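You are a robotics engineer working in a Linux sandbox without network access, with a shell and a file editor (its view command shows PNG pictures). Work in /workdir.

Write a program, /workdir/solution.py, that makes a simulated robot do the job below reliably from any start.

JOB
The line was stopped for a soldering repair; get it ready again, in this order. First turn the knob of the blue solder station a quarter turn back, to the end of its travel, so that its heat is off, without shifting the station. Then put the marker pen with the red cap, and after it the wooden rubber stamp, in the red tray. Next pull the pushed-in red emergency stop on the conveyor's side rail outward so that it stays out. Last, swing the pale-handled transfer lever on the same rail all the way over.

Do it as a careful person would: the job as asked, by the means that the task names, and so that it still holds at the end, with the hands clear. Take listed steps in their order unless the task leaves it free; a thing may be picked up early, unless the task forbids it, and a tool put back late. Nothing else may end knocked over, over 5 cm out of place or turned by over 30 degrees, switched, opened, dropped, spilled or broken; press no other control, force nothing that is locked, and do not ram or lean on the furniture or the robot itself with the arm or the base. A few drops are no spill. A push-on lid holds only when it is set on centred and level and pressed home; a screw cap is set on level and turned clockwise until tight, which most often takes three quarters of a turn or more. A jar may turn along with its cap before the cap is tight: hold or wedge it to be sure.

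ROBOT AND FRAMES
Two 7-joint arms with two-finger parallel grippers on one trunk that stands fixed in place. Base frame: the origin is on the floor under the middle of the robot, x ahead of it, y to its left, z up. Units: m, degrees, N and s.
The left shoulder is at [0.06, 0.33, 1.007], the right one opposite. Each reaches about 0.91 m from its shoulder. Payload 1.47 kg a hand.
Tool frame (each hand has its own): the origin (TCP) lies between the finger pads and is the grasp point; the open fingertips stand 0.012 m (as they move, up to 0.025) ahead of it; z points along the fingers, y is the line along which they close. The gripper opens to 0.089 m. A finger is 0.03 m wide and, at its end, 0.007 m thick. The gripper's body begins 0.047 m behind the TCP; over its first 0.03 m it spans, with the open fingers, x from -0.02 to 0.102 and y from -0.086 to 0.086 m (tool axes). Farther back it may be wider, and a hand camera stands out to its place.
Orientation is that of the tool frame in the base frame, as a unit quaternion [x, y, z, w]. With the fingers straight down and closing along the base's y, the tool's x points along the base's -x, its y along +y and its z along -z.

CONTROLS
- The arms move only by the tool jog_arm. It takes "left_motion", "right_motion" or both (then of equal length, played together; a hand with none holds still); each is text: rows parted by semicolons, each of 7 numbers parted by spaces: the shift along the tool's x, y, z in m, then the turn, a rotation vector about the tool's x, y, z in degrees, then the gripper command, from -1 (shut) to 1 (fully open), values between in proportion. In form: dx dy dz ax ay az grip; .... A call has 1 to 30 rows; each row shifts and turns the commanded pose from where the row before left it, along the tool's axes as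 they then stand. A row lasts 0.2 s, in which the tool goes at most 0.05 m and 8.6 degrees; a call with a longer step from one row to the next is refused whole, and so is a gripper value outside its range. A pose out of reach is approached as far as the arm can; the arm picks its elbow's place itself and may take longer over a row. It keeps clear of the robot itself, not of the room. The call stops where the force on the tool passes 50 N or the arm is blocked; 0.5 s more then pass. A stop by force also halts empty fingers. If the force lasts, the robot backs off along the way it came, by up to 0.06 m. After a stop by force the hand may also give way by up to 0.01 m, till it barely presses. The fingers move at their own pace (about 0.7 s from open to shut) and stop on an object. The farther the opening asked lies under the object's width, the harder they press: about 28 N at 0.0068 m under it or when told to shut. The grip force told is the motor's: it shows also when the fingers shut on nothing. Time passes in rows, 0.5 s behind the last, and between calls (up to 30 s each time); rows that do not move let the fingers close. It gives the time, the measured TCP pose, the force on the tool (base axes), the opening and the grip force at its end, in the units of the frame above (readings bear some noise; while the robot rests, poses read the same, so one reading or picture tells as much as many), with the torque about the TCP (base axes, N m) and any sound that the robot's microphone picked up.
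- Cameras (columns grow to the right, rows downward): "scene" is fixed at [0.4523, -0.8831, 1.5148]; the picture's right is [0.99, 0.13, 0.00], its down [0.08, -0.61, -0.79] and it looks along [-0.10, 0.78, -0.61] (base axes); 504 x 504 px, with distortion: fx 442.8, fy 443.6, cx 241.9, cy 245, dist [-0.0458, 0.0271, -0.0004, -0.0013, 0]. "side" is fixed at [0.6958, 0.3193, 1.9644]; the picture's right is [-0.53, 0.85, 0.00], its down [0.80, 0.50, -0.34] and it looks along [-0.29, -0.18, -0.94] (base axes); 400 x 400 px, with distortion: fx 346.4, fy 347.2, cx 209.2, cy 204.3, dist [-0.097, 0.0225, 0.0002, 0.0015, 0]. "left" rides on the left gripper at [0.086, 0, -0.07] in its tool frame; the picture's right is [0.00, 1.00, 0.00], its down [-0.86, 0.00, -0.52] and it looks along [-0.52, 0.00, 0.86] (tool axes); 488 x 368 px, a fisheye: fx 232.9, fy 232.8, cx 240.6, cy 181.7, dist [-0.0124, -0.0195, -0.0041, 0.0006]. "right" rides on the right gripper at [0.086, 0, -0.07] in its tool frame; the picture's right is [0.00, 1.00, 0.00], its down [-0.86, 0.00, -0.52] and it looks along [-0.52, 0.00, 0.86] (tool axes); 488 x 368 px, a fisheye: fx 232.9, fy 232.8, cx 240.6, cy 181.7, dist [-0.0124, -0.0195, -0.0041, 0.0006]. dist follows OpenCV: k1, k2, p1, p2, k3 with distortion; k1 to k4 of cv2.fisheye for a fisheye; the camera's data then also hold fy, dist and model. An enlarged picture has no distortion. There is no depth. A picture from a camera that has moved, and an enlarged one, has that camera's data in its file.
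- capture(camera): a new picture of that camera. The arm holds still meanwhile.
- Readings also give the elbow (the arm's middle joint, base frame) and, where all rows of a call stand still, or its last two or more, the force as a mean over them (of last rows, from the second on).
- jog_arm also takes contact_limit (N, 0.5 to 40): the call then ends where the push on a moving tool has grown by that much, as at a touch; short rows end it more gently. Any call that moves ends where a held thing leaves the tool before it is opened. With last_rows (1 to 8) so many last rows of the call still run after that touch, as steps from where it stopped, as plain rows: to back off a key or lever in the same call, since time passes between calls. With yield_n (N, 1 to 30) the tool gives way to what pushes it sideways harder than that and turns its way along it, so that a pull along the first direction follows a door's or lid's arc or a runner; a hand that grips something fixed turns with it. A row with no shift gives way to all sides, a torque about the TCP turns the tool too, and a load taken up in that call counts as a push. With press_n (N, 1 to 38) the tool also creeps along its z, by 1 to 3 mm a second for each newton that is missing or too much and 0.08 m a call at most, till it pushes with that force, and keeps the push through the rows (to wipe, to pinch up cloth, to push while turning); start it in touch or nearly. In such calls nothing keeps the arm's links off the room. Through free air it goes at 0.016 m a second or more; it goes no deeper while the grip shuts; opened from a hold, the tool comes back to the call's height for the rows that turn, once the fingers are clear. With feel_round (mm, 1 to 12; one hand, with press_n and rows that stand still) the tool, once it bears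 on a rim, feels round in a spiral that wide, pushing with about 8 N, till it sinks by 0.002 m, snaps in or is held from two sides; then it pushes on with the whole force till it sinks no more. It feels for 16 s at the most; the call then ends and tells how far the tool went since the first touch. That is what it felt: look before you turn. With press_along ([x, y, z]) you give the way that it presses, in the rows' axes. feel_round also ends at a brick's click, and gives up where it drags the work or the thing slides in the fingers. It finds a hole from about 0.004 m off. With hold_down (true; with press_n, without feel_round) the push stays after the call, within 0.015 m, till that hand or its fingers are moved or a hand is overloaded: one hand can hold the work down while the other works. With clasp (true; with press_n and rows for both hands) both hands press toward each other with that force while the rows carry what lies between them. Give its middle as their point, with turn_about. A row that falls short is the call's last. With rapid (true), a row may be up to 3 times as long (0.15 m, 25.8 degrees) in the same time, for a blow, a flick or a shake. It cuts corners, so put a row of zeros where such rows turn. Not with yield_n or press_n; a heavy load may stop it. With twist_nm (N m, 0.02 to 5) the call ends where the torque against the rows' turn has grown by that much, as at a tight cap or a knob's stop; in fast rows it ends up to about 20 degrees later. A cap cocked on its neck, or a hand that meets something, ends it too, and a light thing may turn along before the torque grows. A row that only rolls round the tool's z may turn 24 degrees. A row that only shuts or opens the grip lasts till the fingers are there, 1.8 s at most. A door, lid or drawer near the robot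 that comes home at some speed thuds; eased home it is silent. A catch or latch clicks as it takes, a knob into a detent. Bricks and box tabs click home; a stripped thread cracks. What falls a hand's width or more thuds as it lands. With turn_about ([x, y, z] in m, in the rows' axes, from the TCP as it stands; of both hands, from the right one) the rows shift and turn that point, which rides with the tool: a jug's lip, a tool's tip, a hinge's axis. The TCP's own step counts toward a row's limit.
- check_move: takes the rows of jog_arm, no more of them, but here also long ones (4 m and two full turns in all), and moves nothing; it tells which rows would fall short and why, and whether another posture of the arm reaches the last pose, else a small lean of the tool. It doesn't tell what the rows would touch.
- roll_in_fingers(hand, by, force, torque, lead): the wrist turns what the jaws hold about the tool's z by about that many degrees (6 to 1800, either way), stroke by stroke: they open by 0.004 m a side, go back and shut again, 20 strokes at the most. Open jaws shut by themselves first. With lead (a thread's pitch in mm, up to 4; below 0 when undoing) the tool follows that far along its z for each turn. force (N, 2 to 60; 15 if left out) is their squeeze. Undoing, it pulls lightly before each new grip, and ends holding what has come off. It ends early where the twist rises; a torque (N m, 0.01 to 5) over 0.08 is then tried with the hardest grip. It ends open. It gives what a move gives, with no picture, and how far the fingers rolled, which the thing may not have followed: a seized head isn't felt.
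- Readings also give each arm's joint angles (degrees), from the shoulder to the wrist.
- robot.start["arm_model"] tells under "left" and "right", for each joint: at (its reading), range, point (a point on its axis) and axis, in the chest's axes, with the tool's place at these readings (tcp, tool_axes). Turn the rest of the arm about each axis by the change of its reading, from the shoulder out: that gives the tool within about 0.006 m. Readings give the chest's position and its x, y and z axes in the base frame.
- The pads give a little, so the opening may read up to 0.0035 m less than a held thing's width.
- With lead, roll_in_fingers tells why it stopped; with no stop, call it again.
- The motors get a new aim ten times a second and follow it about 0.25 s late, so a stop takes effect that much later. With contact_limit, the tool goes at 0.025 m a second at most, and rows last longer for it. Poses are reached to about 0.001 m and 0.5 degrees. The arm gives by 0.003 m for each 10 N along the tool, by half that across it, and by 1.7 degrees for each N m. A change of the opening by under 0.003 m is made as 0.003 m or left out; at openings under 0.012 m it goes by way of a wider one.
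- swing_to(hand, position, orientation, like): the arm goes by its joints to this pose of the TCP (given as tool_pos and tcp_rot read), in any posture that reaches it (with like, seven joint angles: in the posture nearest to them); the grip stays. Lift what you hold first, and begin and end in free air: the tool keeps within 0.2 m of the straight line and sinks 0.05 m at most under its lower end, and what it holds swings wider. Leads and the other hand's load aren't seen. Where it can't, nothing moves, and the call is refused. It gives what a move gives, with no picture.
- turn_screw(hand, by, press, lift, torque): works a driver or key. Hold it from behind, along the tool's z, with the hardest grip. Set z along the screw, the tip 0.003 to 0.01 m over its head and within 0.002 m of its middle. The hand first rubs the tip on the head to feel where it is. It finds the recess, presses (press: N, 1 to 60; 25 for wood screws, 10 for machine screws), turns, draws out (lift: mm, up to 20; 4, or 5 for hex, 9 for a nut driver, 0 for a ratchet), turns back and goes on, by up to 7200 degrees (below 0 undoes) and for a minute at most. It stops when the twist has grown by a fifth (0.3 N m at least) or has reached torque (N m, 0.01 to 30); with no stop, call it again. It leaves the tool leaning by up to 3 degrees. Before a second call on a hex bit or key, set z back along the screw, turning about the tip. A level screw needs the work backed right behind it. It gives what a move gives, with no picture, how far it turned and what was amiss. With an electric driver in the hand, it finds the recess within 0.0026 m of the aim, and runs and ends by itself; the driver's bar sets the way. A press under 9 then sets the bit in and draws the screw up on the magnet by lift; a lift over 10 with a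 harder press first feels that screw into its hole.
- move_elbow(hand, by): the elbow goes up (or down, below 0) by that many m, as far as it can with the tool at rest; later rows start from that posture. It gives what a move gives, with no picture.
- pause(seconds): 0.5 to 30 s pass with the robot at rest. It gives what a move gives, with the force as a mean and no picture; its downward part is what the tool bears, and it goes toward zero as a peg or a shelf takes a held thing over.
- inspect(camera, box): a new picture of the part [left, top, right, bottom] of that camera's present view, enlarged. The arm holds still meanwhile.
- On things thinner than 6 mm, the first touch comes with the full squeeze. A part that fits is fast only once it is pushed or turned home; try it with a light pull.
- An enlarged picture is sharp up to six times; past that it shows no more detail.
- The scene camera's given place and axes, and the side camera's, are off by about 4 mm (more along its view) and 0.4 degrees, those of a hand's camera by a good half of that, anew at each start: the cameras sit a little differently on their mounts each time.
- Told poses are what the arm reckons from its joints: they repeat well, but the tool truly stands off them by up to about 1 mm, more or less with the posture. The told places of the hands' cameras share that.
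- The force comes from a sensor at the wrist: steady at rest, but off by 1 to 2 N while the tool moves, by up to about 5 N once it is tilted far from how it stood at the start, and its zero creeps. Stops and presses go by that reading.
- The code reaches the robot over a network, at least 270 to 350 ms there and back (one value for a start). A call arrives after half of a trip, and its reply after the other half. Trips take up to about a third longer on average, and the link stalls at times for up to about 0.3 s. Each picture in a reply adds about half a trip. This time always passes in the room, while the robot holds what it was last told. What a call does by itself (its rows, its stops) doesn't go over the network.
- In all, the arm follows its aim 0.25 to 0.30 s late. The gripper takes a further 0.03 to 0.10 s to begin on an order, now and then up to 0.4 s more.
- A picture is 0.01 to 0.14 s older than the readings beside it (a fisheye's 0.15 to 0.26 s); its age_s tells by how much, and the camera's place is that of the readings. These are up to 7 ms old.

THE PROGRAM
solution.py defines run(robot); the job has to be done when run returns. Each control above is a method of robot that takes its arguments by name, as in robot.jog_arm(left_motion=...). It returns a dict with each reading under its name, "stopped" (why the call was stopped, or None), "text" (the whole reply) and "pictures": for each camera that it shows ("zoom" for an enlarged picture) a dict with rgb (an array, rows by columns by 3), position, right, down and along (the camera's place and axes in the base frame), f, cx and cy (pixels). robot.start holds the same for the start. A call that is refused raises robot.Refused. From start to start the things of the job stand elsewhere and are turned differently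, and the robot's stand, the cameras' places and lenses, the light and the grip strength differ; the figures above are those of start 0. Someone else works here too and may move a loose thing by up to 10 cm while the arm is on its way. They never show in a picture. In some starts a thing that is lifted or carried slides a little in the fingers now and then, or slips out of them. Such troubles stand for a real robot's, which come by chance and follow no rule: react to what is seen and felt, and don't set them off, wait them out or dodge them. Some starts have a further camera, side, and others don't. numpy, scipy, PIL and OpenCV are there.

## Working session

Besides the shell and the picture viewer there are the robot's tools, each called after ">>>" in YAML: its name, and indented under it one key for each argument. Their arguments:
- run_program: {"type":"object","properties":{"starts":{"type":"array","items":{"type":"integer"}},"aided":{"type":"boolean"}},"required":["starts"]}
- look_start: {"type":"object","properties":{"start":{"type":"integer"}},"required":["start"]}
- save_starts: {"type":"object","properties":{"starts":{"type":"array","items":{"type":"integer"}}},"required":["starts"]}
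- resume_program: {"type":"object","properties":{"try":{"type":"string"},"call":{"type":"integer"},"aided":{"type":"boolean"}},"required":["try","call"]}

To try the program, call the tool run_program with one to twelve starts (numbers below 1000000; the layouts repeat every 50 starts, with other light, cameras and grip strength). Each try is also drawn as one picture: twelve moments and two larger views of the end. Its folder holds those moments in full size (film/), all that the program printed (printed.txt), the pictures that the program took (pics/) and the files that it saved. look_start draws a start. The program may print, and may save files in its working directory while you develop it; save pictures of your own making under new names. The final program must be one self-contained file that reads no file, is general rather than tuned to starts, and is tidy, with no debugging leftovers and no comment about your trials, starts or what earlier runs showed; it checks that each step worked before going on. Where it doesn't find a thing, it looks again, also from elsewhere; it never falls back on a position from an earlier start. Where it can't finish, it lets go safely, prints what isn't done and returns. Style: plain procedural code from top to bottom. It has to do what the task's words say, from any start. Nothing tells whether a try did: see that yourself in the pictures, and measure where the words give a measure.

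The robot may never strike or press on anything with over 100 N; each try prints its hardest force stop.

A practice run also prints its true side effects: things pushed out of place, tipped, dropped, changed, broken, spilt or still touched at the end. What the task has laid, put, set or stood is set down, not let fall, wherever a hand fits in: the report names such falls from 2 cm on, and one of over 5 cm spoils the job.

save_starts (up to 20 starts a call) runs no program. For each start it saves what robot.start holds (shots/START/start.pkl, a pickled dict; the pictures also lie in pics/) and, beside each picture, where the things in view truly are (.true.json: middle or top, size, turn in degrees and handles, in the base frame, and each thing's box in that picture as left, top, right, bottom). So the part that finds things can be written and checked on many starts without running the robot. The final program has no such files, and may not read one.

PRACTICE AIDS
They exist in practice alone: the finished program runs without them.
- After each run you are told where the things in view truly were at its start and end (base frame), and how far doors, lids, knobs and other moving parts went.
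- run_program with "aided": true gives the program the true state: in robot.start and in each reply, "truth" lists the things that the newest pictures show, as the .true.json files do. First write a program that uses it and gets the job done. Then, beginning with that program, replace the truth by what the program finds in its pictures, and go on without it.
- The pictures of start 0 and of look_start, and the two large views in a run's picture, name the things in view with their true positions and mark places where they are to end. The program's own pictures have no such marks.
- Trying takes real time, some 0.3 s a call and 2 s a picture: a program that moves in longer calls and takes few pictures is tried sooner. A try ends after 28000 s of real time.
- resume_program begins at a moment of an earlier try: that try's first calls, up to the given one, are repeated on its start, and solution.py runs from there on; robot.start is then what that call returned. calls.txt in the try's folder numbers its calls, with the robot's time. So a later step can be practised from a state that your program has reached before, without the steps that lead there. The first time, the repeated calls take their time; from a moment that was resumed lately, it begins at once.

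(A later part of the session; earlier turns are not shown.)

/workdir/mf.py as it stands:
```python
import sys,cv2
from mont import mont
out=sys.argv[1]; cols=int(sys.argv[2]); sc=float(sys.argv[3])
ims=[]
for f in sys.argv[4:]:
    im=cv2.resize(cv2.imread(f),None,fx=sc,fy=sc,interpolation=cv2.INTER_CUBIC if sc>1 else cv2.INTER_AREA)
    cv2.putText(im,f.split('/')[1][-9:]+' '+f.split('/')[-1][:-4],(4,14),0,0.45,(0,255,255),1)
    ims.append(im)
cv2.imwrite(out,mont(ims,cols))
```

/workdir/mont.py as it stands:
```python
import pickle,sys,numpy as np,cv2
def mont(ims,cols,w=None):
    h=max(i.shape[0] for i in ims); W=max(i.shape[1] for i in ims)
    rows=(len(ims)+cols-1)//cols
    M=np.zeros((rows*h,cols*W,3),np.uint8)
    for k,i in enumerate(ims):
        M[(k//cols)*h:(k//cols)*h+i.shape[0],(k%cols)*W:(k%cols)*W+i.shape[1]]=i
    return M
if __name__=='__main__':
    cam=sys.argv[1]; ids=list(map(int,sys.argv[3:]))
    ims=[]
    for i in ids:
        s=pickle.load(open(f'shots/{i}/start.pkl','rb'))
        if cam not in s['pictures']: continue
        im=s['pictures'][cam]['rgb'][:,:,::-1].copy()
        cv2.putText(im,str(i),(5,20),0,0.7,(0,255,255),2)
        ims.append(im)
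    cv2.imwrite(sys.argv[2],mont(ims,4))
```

>>> run_program:
  starts: [437,2001,2106,2211,2316,2421,2526,2631,2736,2841,2946,3003]

```text
start 437: the program ran to its end; ended at 163 s after 78 calls; force stops 0; side effects: none; picture: runs/027_start437/film.png
truly, at the start (base frame, m): solder station heat knob middle [0.38, 0.528, 0.793], turned to 90.0 degrees (shut 0.0, open 270.0); marker pen middle [0.306, 0.15, 0.774], turned 90.0 degrees; red reject tray top [0.486, 0.227, 0.769], turned 143.0 degrees; rubber stamp middle [0.325, 0.032, 0.803], turned -86.0 degrees; emergency stop middle [0.25, -0.43, 0.774], slid to 0.012 (shut 0.0, open 0.012); transfer lever middle [0.238, -0.21, 0.822], turned to 0.0 degrees (shut 0.0, open 50.0); red reject tray middle [0.486, 0.227, 0.79], turned 143.0 degrees
truly, at the end (base frame, m): solder station heat knob middle [0.38, 0.527, 0.793], turned to 0.0 degrees (shut 0.0, open 270.0); marker pen middle [0.496, 0.238, 0.778], turned 123.0 degrees; red reject tray top [0.486, 0.227, 0.769], turned 143.0 degrees; rubber stamp middle [0.433, 0.238, 0.807], turned -31.0 degrees; emergency stop middle [0.25, -0.43, 0.786], slid to 0.0 (shut 0.0, open 0.012); transfer lever middle [0.238, -0.116, 0.778], turned to 50.0 degrees (shut 0.0, open 50.0); solder station middle [0.462, 0.48, 0.833], turned -90.0 degrees; red reject tray middle [0.486, 0.227, 0.79], turned 143.0 degrees
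truly, parts that move: solder station heat knob turns from 0 (shut) to 270 (open) degrees: 90 at the start, -0 to 90 on the way, 0 at the end; emergency stop slides from 0 (shut) to 12 (open) mm: 12 at the start, -0 to 12 on the way, 0 at the end; transfer lever turns from 0 (shut) to 50 (open) degrees: 0 at the start, 0 to 50 on the way, 50 at the end; fan impeller turns from 0 (shut) to 360 (open) degrees: -0 at the start, -0 to -0 on the way, -0 at the end
Done: turn the heat off
Done: put the marker in the tray
Done: put the stamp in the tray
Done: pull the emergency stop out
Done: swing the lever over

start 2001: the program ran to its end; ended at 182 s after 90 calls; force stops 0; side effects: none; picture: runs/027_start2001/film.png
truly, at the start (base frame, m): solder station heat knob middle [0.481, 0.528, 0.793], turned to 90.0 degrees (shut 0.0, open 270.0); marker pen middle [0.452, 0.246, 0.774], turned 2.0 degrees; red reject tray top [0.759, 0.115, 0.769], turned -167.0 degrees; rubber stamp middle [0.492, 0.054, 0.803], turned -169.0 degrees; emergency stop middle [0.35, -0.43, 0.774], slid to 0.012 (shut 0.0, open 0.012); transfer lever middle [0.338, -0.21, 0.822], turned to 0.0 degrees (shut 0.0, open 50.0); solder station middle [0.562, 0.48, 0.833], turned -90.0 degrees; red reject tray middle [0.759, 0.115, 0.79], turned -167.0 degrees
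truly, at the end (base frame, m): solder station heat knob middle [0.48, 0.527, 0.793], turned to 0.0 degrees (shut 0.0, open 270.0); marker pen middle [0.745, 0.111, 0.777], turned -27.0 degrees; red reject tray top [0.759, 0.115, 0.769], turned -167.0 degrees; rubber stamp middle [0.716, 0.082, 0.807], turned 165.0 degrees; emergency stop middle [0.35, -0.43, 0.786], slid to 0.0 (shut 0.0, open 0.012); transfer lever middle [0.338, -0.117, 0.778], turned to 50.0 degrees (shut 0.0, open 50.0); solder station middle [0.562, 0.48, 0.833], turned -90.0 degrees; small axial fan middle [0.62, 0.87, 0.843], turned 110.0 degrees
truly, parts that move: solder station heat knob turns from 0 (shut) to 270 (open) degrees: 90 at the start, -0 to 90.2 on the way, 0 at the end; emergency stop slides from 0 (shut) to 12 (open) mm: 12 at the start, -0 to 12 on the way, 0 at the end; transfer lever turns from 0 (shut) to 50 (open) degrees: 0 at the start, 0 to 50 on the way, 50 at the end; fan impeller turns from 0 (shut) to 360 (open) degrees: -0 at the start, -0 to -0 on the way, -0 at the end
Done: turn the heat off
Done: put the marker in the tray
Done: put the stamp in the tray
Done: pull the emergency stop out
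Done: swing the lever over

start 2106: the program ran to its end; ended at 157 s after 76 calls; force stops 0; side effects: none; picture: runs/027_start2106/film.png
truly, at the start (base frame, m): solder station heat knob middle [0.38, 0.478, 0.793], turned to 90.0 degrees (shut 0.0, open 270.0); marker pen middle [0.398, 0.263, 0.774], turned 179.0 degrees; red reject tray top [0.805, 0.14, 0.769], turned -161.0 degrees; rubber stamp middle [0.697, -0.021, 0.803], turned -54.0 degrees; emergency stop middle [0.25, -0.48, 0.774], slid to 0.012 (shut 0.0, open 0.012); transfer lever middle [0.238, -0.26, 0.822], turned to 0.0 degrees (shut 0.0, open 50.0); solder station middle [0.462, 0.43, 0.833], turned -90.0 degrees; red reject tray middle [0.805, 0.14, 0.79], turned -161.0 degrees
truly, at the end (base frame, m): solder station heat knob middle [0.379, 0.476, 0.793], turned to 0.0 degrees (shut 0.0, open 270.0); marker pen middle [0.806, 0.151, 0.777], turned 150.0 degrees; red reject tray top [0.805, 0.14, 0.769], turned -162.0 degrees; rubber stamp middle [0.759, 0.137, 0.789], turned 76.0 degrees; emergency stop middle [0.25, -0.48, 0.786], slid to 0.0 (shut 0.0, open 0.012); transfer lever middle [0.238, -0.166, 0.778], turned to 50.0 degrees (shut 0.0, open 50.0); solder station middle [0.461, 0.429, 0.833], turned -89.0 degrees; small axial fan middle [0.52, 0.82, 0.843], turned 110.0 degrees; fan impeller middle [0.52, 0.82, 0.811], turned to -0.0 degrees (shut 0.0, open 360.0)
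truly, parts that move: solder station heat knob turns from 0 (shut) to 270 (open) degrees: 90 at the start, -0 to 90.2 on the way, 0 at the end; emergency stop slides from 0 (shut) to 12 (open) mm: 12 at the start, -0 to 12 on the way, 0 at the end; transfer lever turns from 0 (shut) to 50 (open) degrees: 0 at the start, 0 to 50 on the way, 50 at the end; fan impeller turns from 0 (shut) to 360 (open) degrees: -0 at the start, -0 to -0 on the way, -0 at the end
Done: turn the heat off
Done: put the marker in the tray
Done: put the stamp in the tray
Done: pull the emergency stop out
Done: swing the lever over

start 2211: the program ran to its end; ended at 152 s after 75 calls; force stops 0; side effects: none; picture: runs/027_start2211/film.png
truly, at the start (base frame, m): solder station heat knob middle [0.43, 0.528, 0.793], turned to 90.0 degrees (shut 0.0, open 270.0); marker pen middle [0.487, 0.239, 0.774], turned -141.0 degrees; red reject tray top [0.722, 0.326, 0.769], turned 35.0 degrees; rubber stamp middle [0.62, 0.167, 0.803], turned -6.0 degrees; emergency stop middle [0.3, -0.43, 0.774], slid to 0.012 (shut 0.0, open 0.012); transfer lever middle [0.288, -0.21, 0.822], turned to 0.0 degrees (shut 0.0, open 50.0)
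truly, at the end (base frame, m): solder station heat knob middle [0.43, 0.527, 0.793], turned to 0.0 degrees (shut 0.0, open 270.0); marker pen middle [0.695, 0.304, 0.779], turned -98.0 degrees; red reject tray top [0.722, 0.326, 0.769], turned 35.0 degrees; rubber stamp middle [0.769, 0.345, 0.807], turned -61.0 degrees; emergency stop middle [0.3, -0.43, 0.786], slid to 0.0001 (shut 0.0, open 0.012); transfer lever middle [0.288, -0.116, 0.778], turned to 50.0 degrees (shut 0.0, open 50.0); solder station middle [0.512, 0.48, 0.833], turned -90.0 degrees; red reject tray middle [0.722, 0.326, 0.79], turned 35.0 degrees; small axial fan middle [0.57, 0.87, 0.843], turned 110.0 degrees
truly, parts that move: solder station heat knob turns from 0 (shut) to 270 (open) degrees: 90 at the start, -0 to 90.1 on the way, 0 at the end; emergency stop slides from 0 (shut) to 12 (open) mm: 12 at the start, -0 to 12 on the way, 0.1 at the end; transfer lever turns from 0 (shut) to 50 (open) degrees: 0 at the start, 0 to 50 on the way, 50 at the end; fan impeller turns from 0 (shut) to 360 (open) degrees: -0 at the start, -0 to -0 on the way, -0 at the end
Done: turn the heat off
Done: put the marker in the tray
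Done: put the stamp in the tray
Done: pull the emergency stop out
Done: swing the lever over

start 2316: the program ran to its end; ended at 167 s after 77 calls; force stops 0; side effects: none; picture: runs/027_start2316/film.png
truly, at the start (base frame, m): solder station heat knob middle [0.431, 0.528, 0.793], turned to 90.0 degrees (shut 0.0, open 270.0); marker pen middle [0.39, 0.304, 0.774], turned 91.0 degrees; red reject tray top [0.829, 0.207, 0.769], turned 169.0 degrees; rubber stamp middle [0.677, 0.039, 0.803], turned 157.0 degrees; emergency stop middle [0.3, -0.43, 0.774], slid to 0.012 (shut 0.0, open 0.012); transfer lever middle [0.288, -0.21, 0.822], turned to 0.0 degrees (shut 0.0, open 50.0)
truly, at the end (base frame, m): solder station heat knob middle [0.43, 0.528, 0.793], turned to 0.1 degrees (shut 0.0, open 270.0); marker pen middle [0.83, 0.199, 0.778], turned 149.0 degrees; red reject tray top [0.829, 0.207, 0.769], turned 169.0 degrees; rubber stamp middle [0.864, 0.224, 0.807], turned 139.0 degrees; emergency stop middle [0.3, -0.43, 0.786], slid to 0.0 (shut 0.0, open 0.012); transfer lever middle [0.288, -0.117, 0.778], turned to 50.0 degrees (shut 0.0, open 50.0); solder station middle [0.512, 0.48, 0.833], turned -90.0 degrees; small axial fan middle [0.57, 0.87, 0.843], turned 110.0 degrees
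truly, parts that move: solder station heat knob turns from 0 (shut) to 270 (open) degrees: 90 at the start, -0 to 90 on the way, 0.1 at the end; emergency stop slides from 0 (shut) to 12 (open) mm: 12 at the start, -0 to 12 on the way, 0 at the end; transfer lever turns from 0 (shut) to 50 (open) degrees: 0 at the start, 0 to 50 on the way, 50 at the end; fan impeller turns from 0 (shut) to 360 (open) degrees: -0 at the start, -0 to -0 on the way, -0 at the end
Done: turn the heat off
Done: put the marker in the tray
Done: put the stamp in the tray
Done: pull the emergency stop out
Done: swing the lever over

start 2421: the program ran to its end; ended at 156 s after 77 calls; force stops 0; side effects: none; picture: runs/027_start2421/film.png
truly, at the start (base frame, m): solder station heat knob middle [0.481, 0.578, 0.793], turned to 90.0 degrees (shut 0.0, open 270.0); marker pen middle [0.515, 0.172, 0.774], turned -176.0 degrees; red reject tray top [0.733, 0.403, 0.769], turned -82.0 degrees; rubber stamp middle [0.715, 0.07, 0.803], turned -105.0 degrees; emergency stop middle [0.35, -0.38, 0.774], slid to 0.012 (shut 0.0, open 0.012); transfer lever middle [0.338, -0.16, 0.822], turned to 0.0 degrees (shut 0.0, open 50.0); solder station middle [0.562, 0.53, 0.833], turned -90.0 degrees
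truly, at the end (base frame, m): solder station heat knob middle [0.48, 0.577, 0.793], turned to 0.0 degrees (shut 0.0, open 270.0); marker pen middle [0.721, 0.404, 0.778], turned -102.0 degrees; red reject tray top [0.733, 0.403, 0.769], turned -82.0 degrees; rubber stamp middle [0.763, 0.36, 0.807], turned -81.0 degrees; emergency stop middle [0.35, -0.38, 0.786], slid to 0.0 (shut 0.0, open 0.012); transfer lever middle [0.338, -0.067, 0.778], turned to 50.0 degrees (shut 0.0, open 50.0); solder station middle [0.562, 0.53, 0.833], turned -90.0 degrees; red reject tray middle [0.733, 0.403, 0.79], turned -82.0 degrees
truly, parts that move: solder station heat knob turns from 0 (shut) to 270 (open) degrees: 90 at the start, 0 to 90.5 on the way, 0 at the end; emergency stop slides from 0 (shut) to 12 (open) mm: 12 at the start, -0 to 12 on the way, 0 at the end; transfer lever turns from 0 (shut) to 50 (open) degrees: 0 at the start, 0 to 50 on the way, 50 at the end; fan impeller turns from 0 (shut) to 360 (open) degrees: -0 at the start, -0 to -0 on the way, -0 at the end
Done: turn the heat off
Done: put the marker in the tray
Done: put the stamp in the tray
Done: pull the emergency stop out
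Done: swing the lever over

start 2526: the program ran to its end; ended at 199 s after 93 calls; force stops 0; side effects: none; picture: runs/027_start2526/film.png
truly, at the start (base frame, m): solder station heat knob middle [0.381, 0.528, 0.793], turned to 90.0 degrees (shut 0.0, open 270.0); marker pen middle [0.358, 0.044, 0.774], turned -93.0 degrees; red reject tray top [0.746, 0.163, 0.769], turned 58.0 degrees; rubber stamp middle [0.45, 0.169, 0.803], turned 116.0 degrees; emergency stop middle [0.25, -0.43, 0.774], slid to 0.012 (shut 0.0, open 0.012); transfer lever middle [0.238, -0.21, 0.822], turned to 0.0 degrees (shut 0.0, open 50.0); red reject tray middle [0.746, 0.163, 0.79], turned 58.0 degrees; solder station middle [0.462, 0.48, 0.833], turned -90.0 degrees
truly, at the end (base frame, m): solder station heat knob middle [0.38, 0.527, 0.793], turned to 0.0 degrees (shut 0.0, open 270.0); marker pen middle [0.739, 0.152, 0.778], turned -82.0 degrees; red reject tray top [0.746, 0.163, 0.769], turned 58.0 degrees; rubber stamp middle [0.788, 0.2, 0.785], turned -77.0 degrees; emergency stop middle [0.25, -0.43, 0.786], slid to 0.0 (shut 0.0, open 0.012); transfer lever middle [0.238, -0.117, 0.778], turned to 50.0 degrees (shut 0.0, open 50.0); solder station middle [0.462, 0.48, 0.833], turned -90.0 degrees; red reject tray middle [0.746, 0.163, 0.79], turned 58.0 degrees
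truly, parts that move: solder station heat knob turns from 0 (shut) to 270 (open) degrees: 90 at the start, -0 to 90.1 on the way, 0 at the end; emergency stop slides from 0 (shut) to 12 (open) mm: 12 at the start, -0 to 12 on the way, 0 at the end; transfer lever turns from 0 (shut) to 50 (open) degrees: 0 at the start, 0 to 50 on the way, 50 at the end; fan impeller turns from 0 (shut) to 360 (open) degrees: -0 at the start, -0 to -0 on the way, -0 at the end
Done: turn the heat off
Done: put the marker in the tray
Done: put the stamp in the tray
Done: pull the emergency stop out
Done: swing the lever over

start 2631: the program ran to its end; ended at 258 s after 106 calls; force stops 0; side effects: none; picture: runs/027_start2631/film.png
truly, at the start (base frame, m): solder station heat knob middle [0.43, 0.528, 0.793], turned to 90.0 degrees (shut 0.0, open 270.0); marker pen middle [0.353, 0.289, 0.774], turned 74.0 degrees; red reject tray top [0.855, 0.207, 0.769], turned 79.0 degrees; rubber stamp middle [0.452, 0.061, 0.803], turned 106.0 degrees; emergency stop middle [0.3, -0.43, 0.774], slid to 0.012 (shut 0.0, open 0.012); transfer lever middle [0.288, -0.21, 0.822], turned to 0.0 degrees (shut 0.0, open 50.0)
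truly, at the end (base frame, m): solder station heat knob middle [0.43, 0.528, 0.793], turned to 0.0 degrees (shut 0.0, open 270.0); marker pen middle [0.861, 0.222, 0.778], turned 36.0 degrees; red reject tray top [0.855, 0.207, 0.769], turned 79.0 degrees; rubber stamp middle [0.865, 0.146, 0.785], turned -134.0 degrees; emergency stop middle [0.3, -0.43, 0.786], slid to 0.0001 (shut 0.0, open 0.012); transfer lever middle [0.288, -0.116, 0.778], turned to 50.0 degrees (shut 0.0, open 50.0); solder station middle [0.512, 0.48, 0.833], turned -90.0 degrees; small axial fan middle [0.57, 0.87, 0.843], turned 110.0 degrees
truly, parts that move: solder station heat knob turns from 0 (shut) to 270 (open) degrees: 90 at the start, -0 to 90.3 on the way, 0 at the end; emergency stop slides from 0 (shut) to 12 (open) mm: 12 at the start, -0 to 12 on the way, 0.1 at the end; transfer lever turns from 0 (shut) to 50 (open) degrees: 0 at the start, 0 to 50 on the way, 50 at the end; fan impeller turns from 0 (shut) to 360 (open) degrees: -0 at the start, -0 to -0 on the way, -0 at the end
Done: turn the heat off
Done: put the marker in the tray
Done: put the stamp in the tray
Done: pull the emergency stop out
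Done: swing the lever over

start 2736: the program ran to its end; ended at 183 s after 86 calls; force stops 0; side effects: none; picture: runs/027_start2736/film.png
truly, at the start (base frame, m): solder station heat knob middle [0.431, 0.578, 0.793], turned to 90.0 degrees (shut 0.0, open 270.0); marker pen middle [0.405, 0.289, 0.774], turned 75.0 degrees; red reject tray top [0.696, 0.172, 0.769], turned -105.0 degrees; rubber stamp middle [0.495, 0.212, 0.803], turned -125.0 degrees; emergency stop middle [0.3, -0.38, 0.774], slid to 0.012 (shut 0.0, open 0.012); transfer lever middle [0.288, -0.16, 0.822], turned to 0.0 degrees (shut 0.0, open 50.0)
truly, at the end (base frame, m): solder station heat knob middle [0.431, 0.577, 0.793], turned to 0.0 degrees (shut 0.0, open 270.0); marker pen middle [0.688, 0.179, 0.778], turned 54.0 degrees; red reject tray top [0.696, 0.172, 0.769], turned -105.0 degrees; rubber stamp middle [0.696, 0.124, 0.807], turned -134.0 degrees; emergency stop middle [0.3, -0.38, 0.786], slid to 0.0 (shut 0.0, open 0.012); transfer lever middle [0.288, -0.067, 0.778], turned to 50.0 degrees (shut 0.0, open 50.0); solder station middle [0.512, 0.529, 0.833], turned -90.0 degrees; red reject tray middle [0.696, 0.172, 0.79], turned -105.0 degrees
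truly, parts that move: solder station heat knob turns from 0 (shut) to 270 (open) degrees: 90 at the start, -0 to 90.9 on the way, 0 at the end; emergency stop slides from 0 (shut) to 12 (open) mm: 12 at the start, -0 to 12 on the way, 0 at the end; transfer lever turns from 0 (shut) to 50 (open) degrees: 0 at the start, 0 to 50 on the way, 50 at the end; fan impeller turns from 0 (shut) to 360 (open) degrees: -0 at the start, -0 to -0 on the way, -0 at the end
Done: turn the heat off
Done: put the marker in the tray
Done: put the stamp in the tray
Done: pull the emergency stop out
Done: swing the lever over

start 2841: the program ran to its end; ended at 177 s after 85 calls; force stops 0; side effects: none; picture: runs/027_start2841/film.png
truly, at the start (base frame, m): solder station heat knob middle [0.481, 0.578, 0.793], turned to 90.0 degrees (shut 0.0, open 270.0); marker pen middle [0.458, 0.326, 0.774], turned -63.0 degrees; red reject tray top [0.77, 0.263, 0.769], turned 73.0 degrees; rubber stamp middle [0.553, 0.204, 0.803], turned -90.0 degrees; emergency stop middle [0.35, -0.38, 0.774], slid to 0.012 (shut 0.0, open 0.012); transfer lever middle [0.338, -0.16, 0.822], turned to 0.0 degrees (shut 0.0, open 50.0); solder station middle [0.562, 0.53, 0.833], turned -90.0 degrees
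truly, at the end (base frame, m): solder station heat knob middle [0.48, 0.577, 0.793], turned to 0.0 degrees (shut 0.0, open 270.0); marker pen middle [0.764, 0.246, 0.778], turned -67.0 degrees; red reject tray top [0.77, 0.263, 0.769], turned 73.0 degrees; rubber stamp middle [0.794, 0.304, 0.807], turned -49.0 degrees; emergency stop middle [0.35, -0.38, 0.786], slid to 0.0 (shut 0.0, open 0.012); transfer lever middle [0.338, -0.067, 0.778], turned to 50.0 degrees (shut 0.0, open 50.0); solder station middle [0.562, 0.53, 0.833], turned -90.0 degrees; red reject tray middle [0.77, 0.263, 0.79], turned 73.0 degrees
truly, parts that move: solder station heat knob turns from 0 (shut) to 270 (open) degrees: 90 at the start, -0 to 90 on the way, 0 at the end; emergency stop slides from 0 (shut) to 12 (open) mm: 12 at the start, -0 to 12 on the way, 0 at the end; transfer lever turns from 0 (shut) to 50 (open) degrees: 0 at the start, 0 to 50 on the way, 50 at the end; fan impeller turns from 0 (shut) to 360 (open) degrees: -0 at the start, -0 to -0 on the way, -0 at the end
Done: turn the heat off
Done: put the marker in the tray
Done: put the stamp in the tray
Done: pull the emergency stop out
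Done: swing the lever over

start 2946: the program ran to its end; ended at 195 s after 89 calls; force stops 0; side effects: none; picture: runs/027_start2946/film.png
truly, at the start (base frame, m): solder station heat knob middle [0.431, 0.528, 0.793], turned to 90.0 degrees (shut 0.0, open 270.0); marker pen middle [0.347, 0.15, 0.774], turned 90.0 degrees; red reject tray top [0.509, 0.198, 0.769], turned -140.0 degrees; rubber stamp middle [0.606, 0.017, 0.803], turned 116.0 degrees; emergency stop middle [0.3, -0.43, 0.774], slid to 0.012 (shut 0.0, open 0.012); transfer lever middle [0.288, -0.21, 0.822], turned to 0.0 degrees (shut 0.0, open 50.0); red reject tray middle [0.509, 0.198, 0.79], turned -140.0 degrees; solder station middle [0.512, 0.48, 0.833], turned -90.0 degrees
truly, at the end (base frame, m): solder station heat knob middle [0.43, 0.527, 0.793], turned to 0.0 degrees (shut 0.0, open 270.0); marker pen middle [0.498, 0.187, 0.778], turned 80.0 degrees; red reject tray top [0.509, 0.198, 0.769], turned -140.0 degrees; rubber stamp middle [0.55, 0.23, 0.785], turned -169.0 degrees; emergency stop middle [0.3, -0.43, 0.786], slid to 0.0 (shut 0.0, open 0.012); transfer lever middle [0.288, -0.117, 0.778], turned to 50.0 degrees (shut 0.0, open 50.0); solder station middle [0.512, 0.48, 0.833], turned -90.0 degrees; red reject tray middle [0.509, 0.198, 0.79], turned -140.0 degrees; small axial fan middle [0.57, 0.87, 0.843], turned 110.0 degrees
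truly, parts that move: solder station heat knob turns from 0 (shut) to 270 (open) degrees: 90 at the start, -0 to 90 on the way, 0 at the end; emergency stop slides from 0 (shut) to 12 (open) mm: 12 at the start, -0 to 12 on the way, 0 at the end; transfer lever turns from 0 (shut) to 50 (open) degrees: 0 at the start, 0 to 50 on the way, 50 at the end; fan impeller turns from 0 (shut) to 360 (open) degrees: -0 at the start, -0 to -0 on the way, -0 at the end
Done: turn the heat off
Done: put the marker in the tray
Done: put the stamp in the tray
Done: pull the emergency stop out
Done: swing the lever over

start 3003: the program ran to its end; ended at 197 s after 94 calls; force stops 0; side effects: none; picture: runs/027_start3003/film.png
truly, at the start (base frame, m): solder station heat knob middle [0.431, 0.578, 0.793], turned to 90.0 degrees (shut 0.0, open 270.0); marker pen middle [0.455, 0.273, 0.774], turned -157.0 degrees; red reject tray top [0.716, 0.492, 0.769], turned -19.0 degrees; rubber stamp middle [0.511, 0.114, 0.803], turned 138.0 degrees; emergency stop middle [0.3, -0.38, 0.774], slid to 0.012 (shut 0.0, open 0.012); transfer lever middle [0.288, -0.16, 0.822], turned to 0.0 degrees (shut 0.0, open 50.0)
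truly, at the end (base frame, m): solder station heat knob middle [0.43, 0.578, 0.793], turned to 0.0 degrees (shut 0.0, open 270.0); marker pen middle [0.729, 0.49, 0.779], turned -160.0 degrees; red reject tray top [0.716, 0.492, 0.769], turned -19.0 degrees; rubber stamp middle [0.674, 0.52, 0.807], turned -143.0 degrees; emergency stop middle [0.3, -0.38, 0.786], slid to 0.0 (shut 0.0, open 0.012); transfer lever middle [0.288, -0.067, 0.778], turned to 50.0 degrees (shut 0.0, open 50.0); solder station middle [0.511, 0.53, 0.833], turned -90.0 degrees; red reject tray middle [0.716, 0.492, 0.79], turned -19.0 degrees
truly, parts that move: solder station heat knob turns from 0 (shut) to 270 (open) degrees: 90 at the start, -0 to 90.2 on the way, 0 at the end; emergency stop slides from 0 (shut) to 12 (open) mm: 12 at the start, -0 to 12 on the way, 0 at the end; transfer lever turns from 0 (shut) to 50 (open) degrees: 0 at the start, 0 to 50 on the way, 50 at the end; fan impeller turns from 0 (shut) to 360 (open) degrees: -0 at the start, -0 to -0 on the way, -0 at the end
Done: turn the heat off
Done: put the marker in the tray
Done: put the stamp in the tray
Done: pull the emergency stop out
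Done: swing the lever over
```

```bash
cd /workdir && f() { for r in "$@"; do ls runs/027_start$r/pics/*left.png | tail -n +5; done; }; python mf.py v/a.png 7 0.55 $(f 2106 2631 2526); python mf.py v/b.png 7 0.55 $(f 2001 2736 2841); python mf.py v/c.png 7 0.55 $(f 2946 3003)
```

```text
(no output)
```

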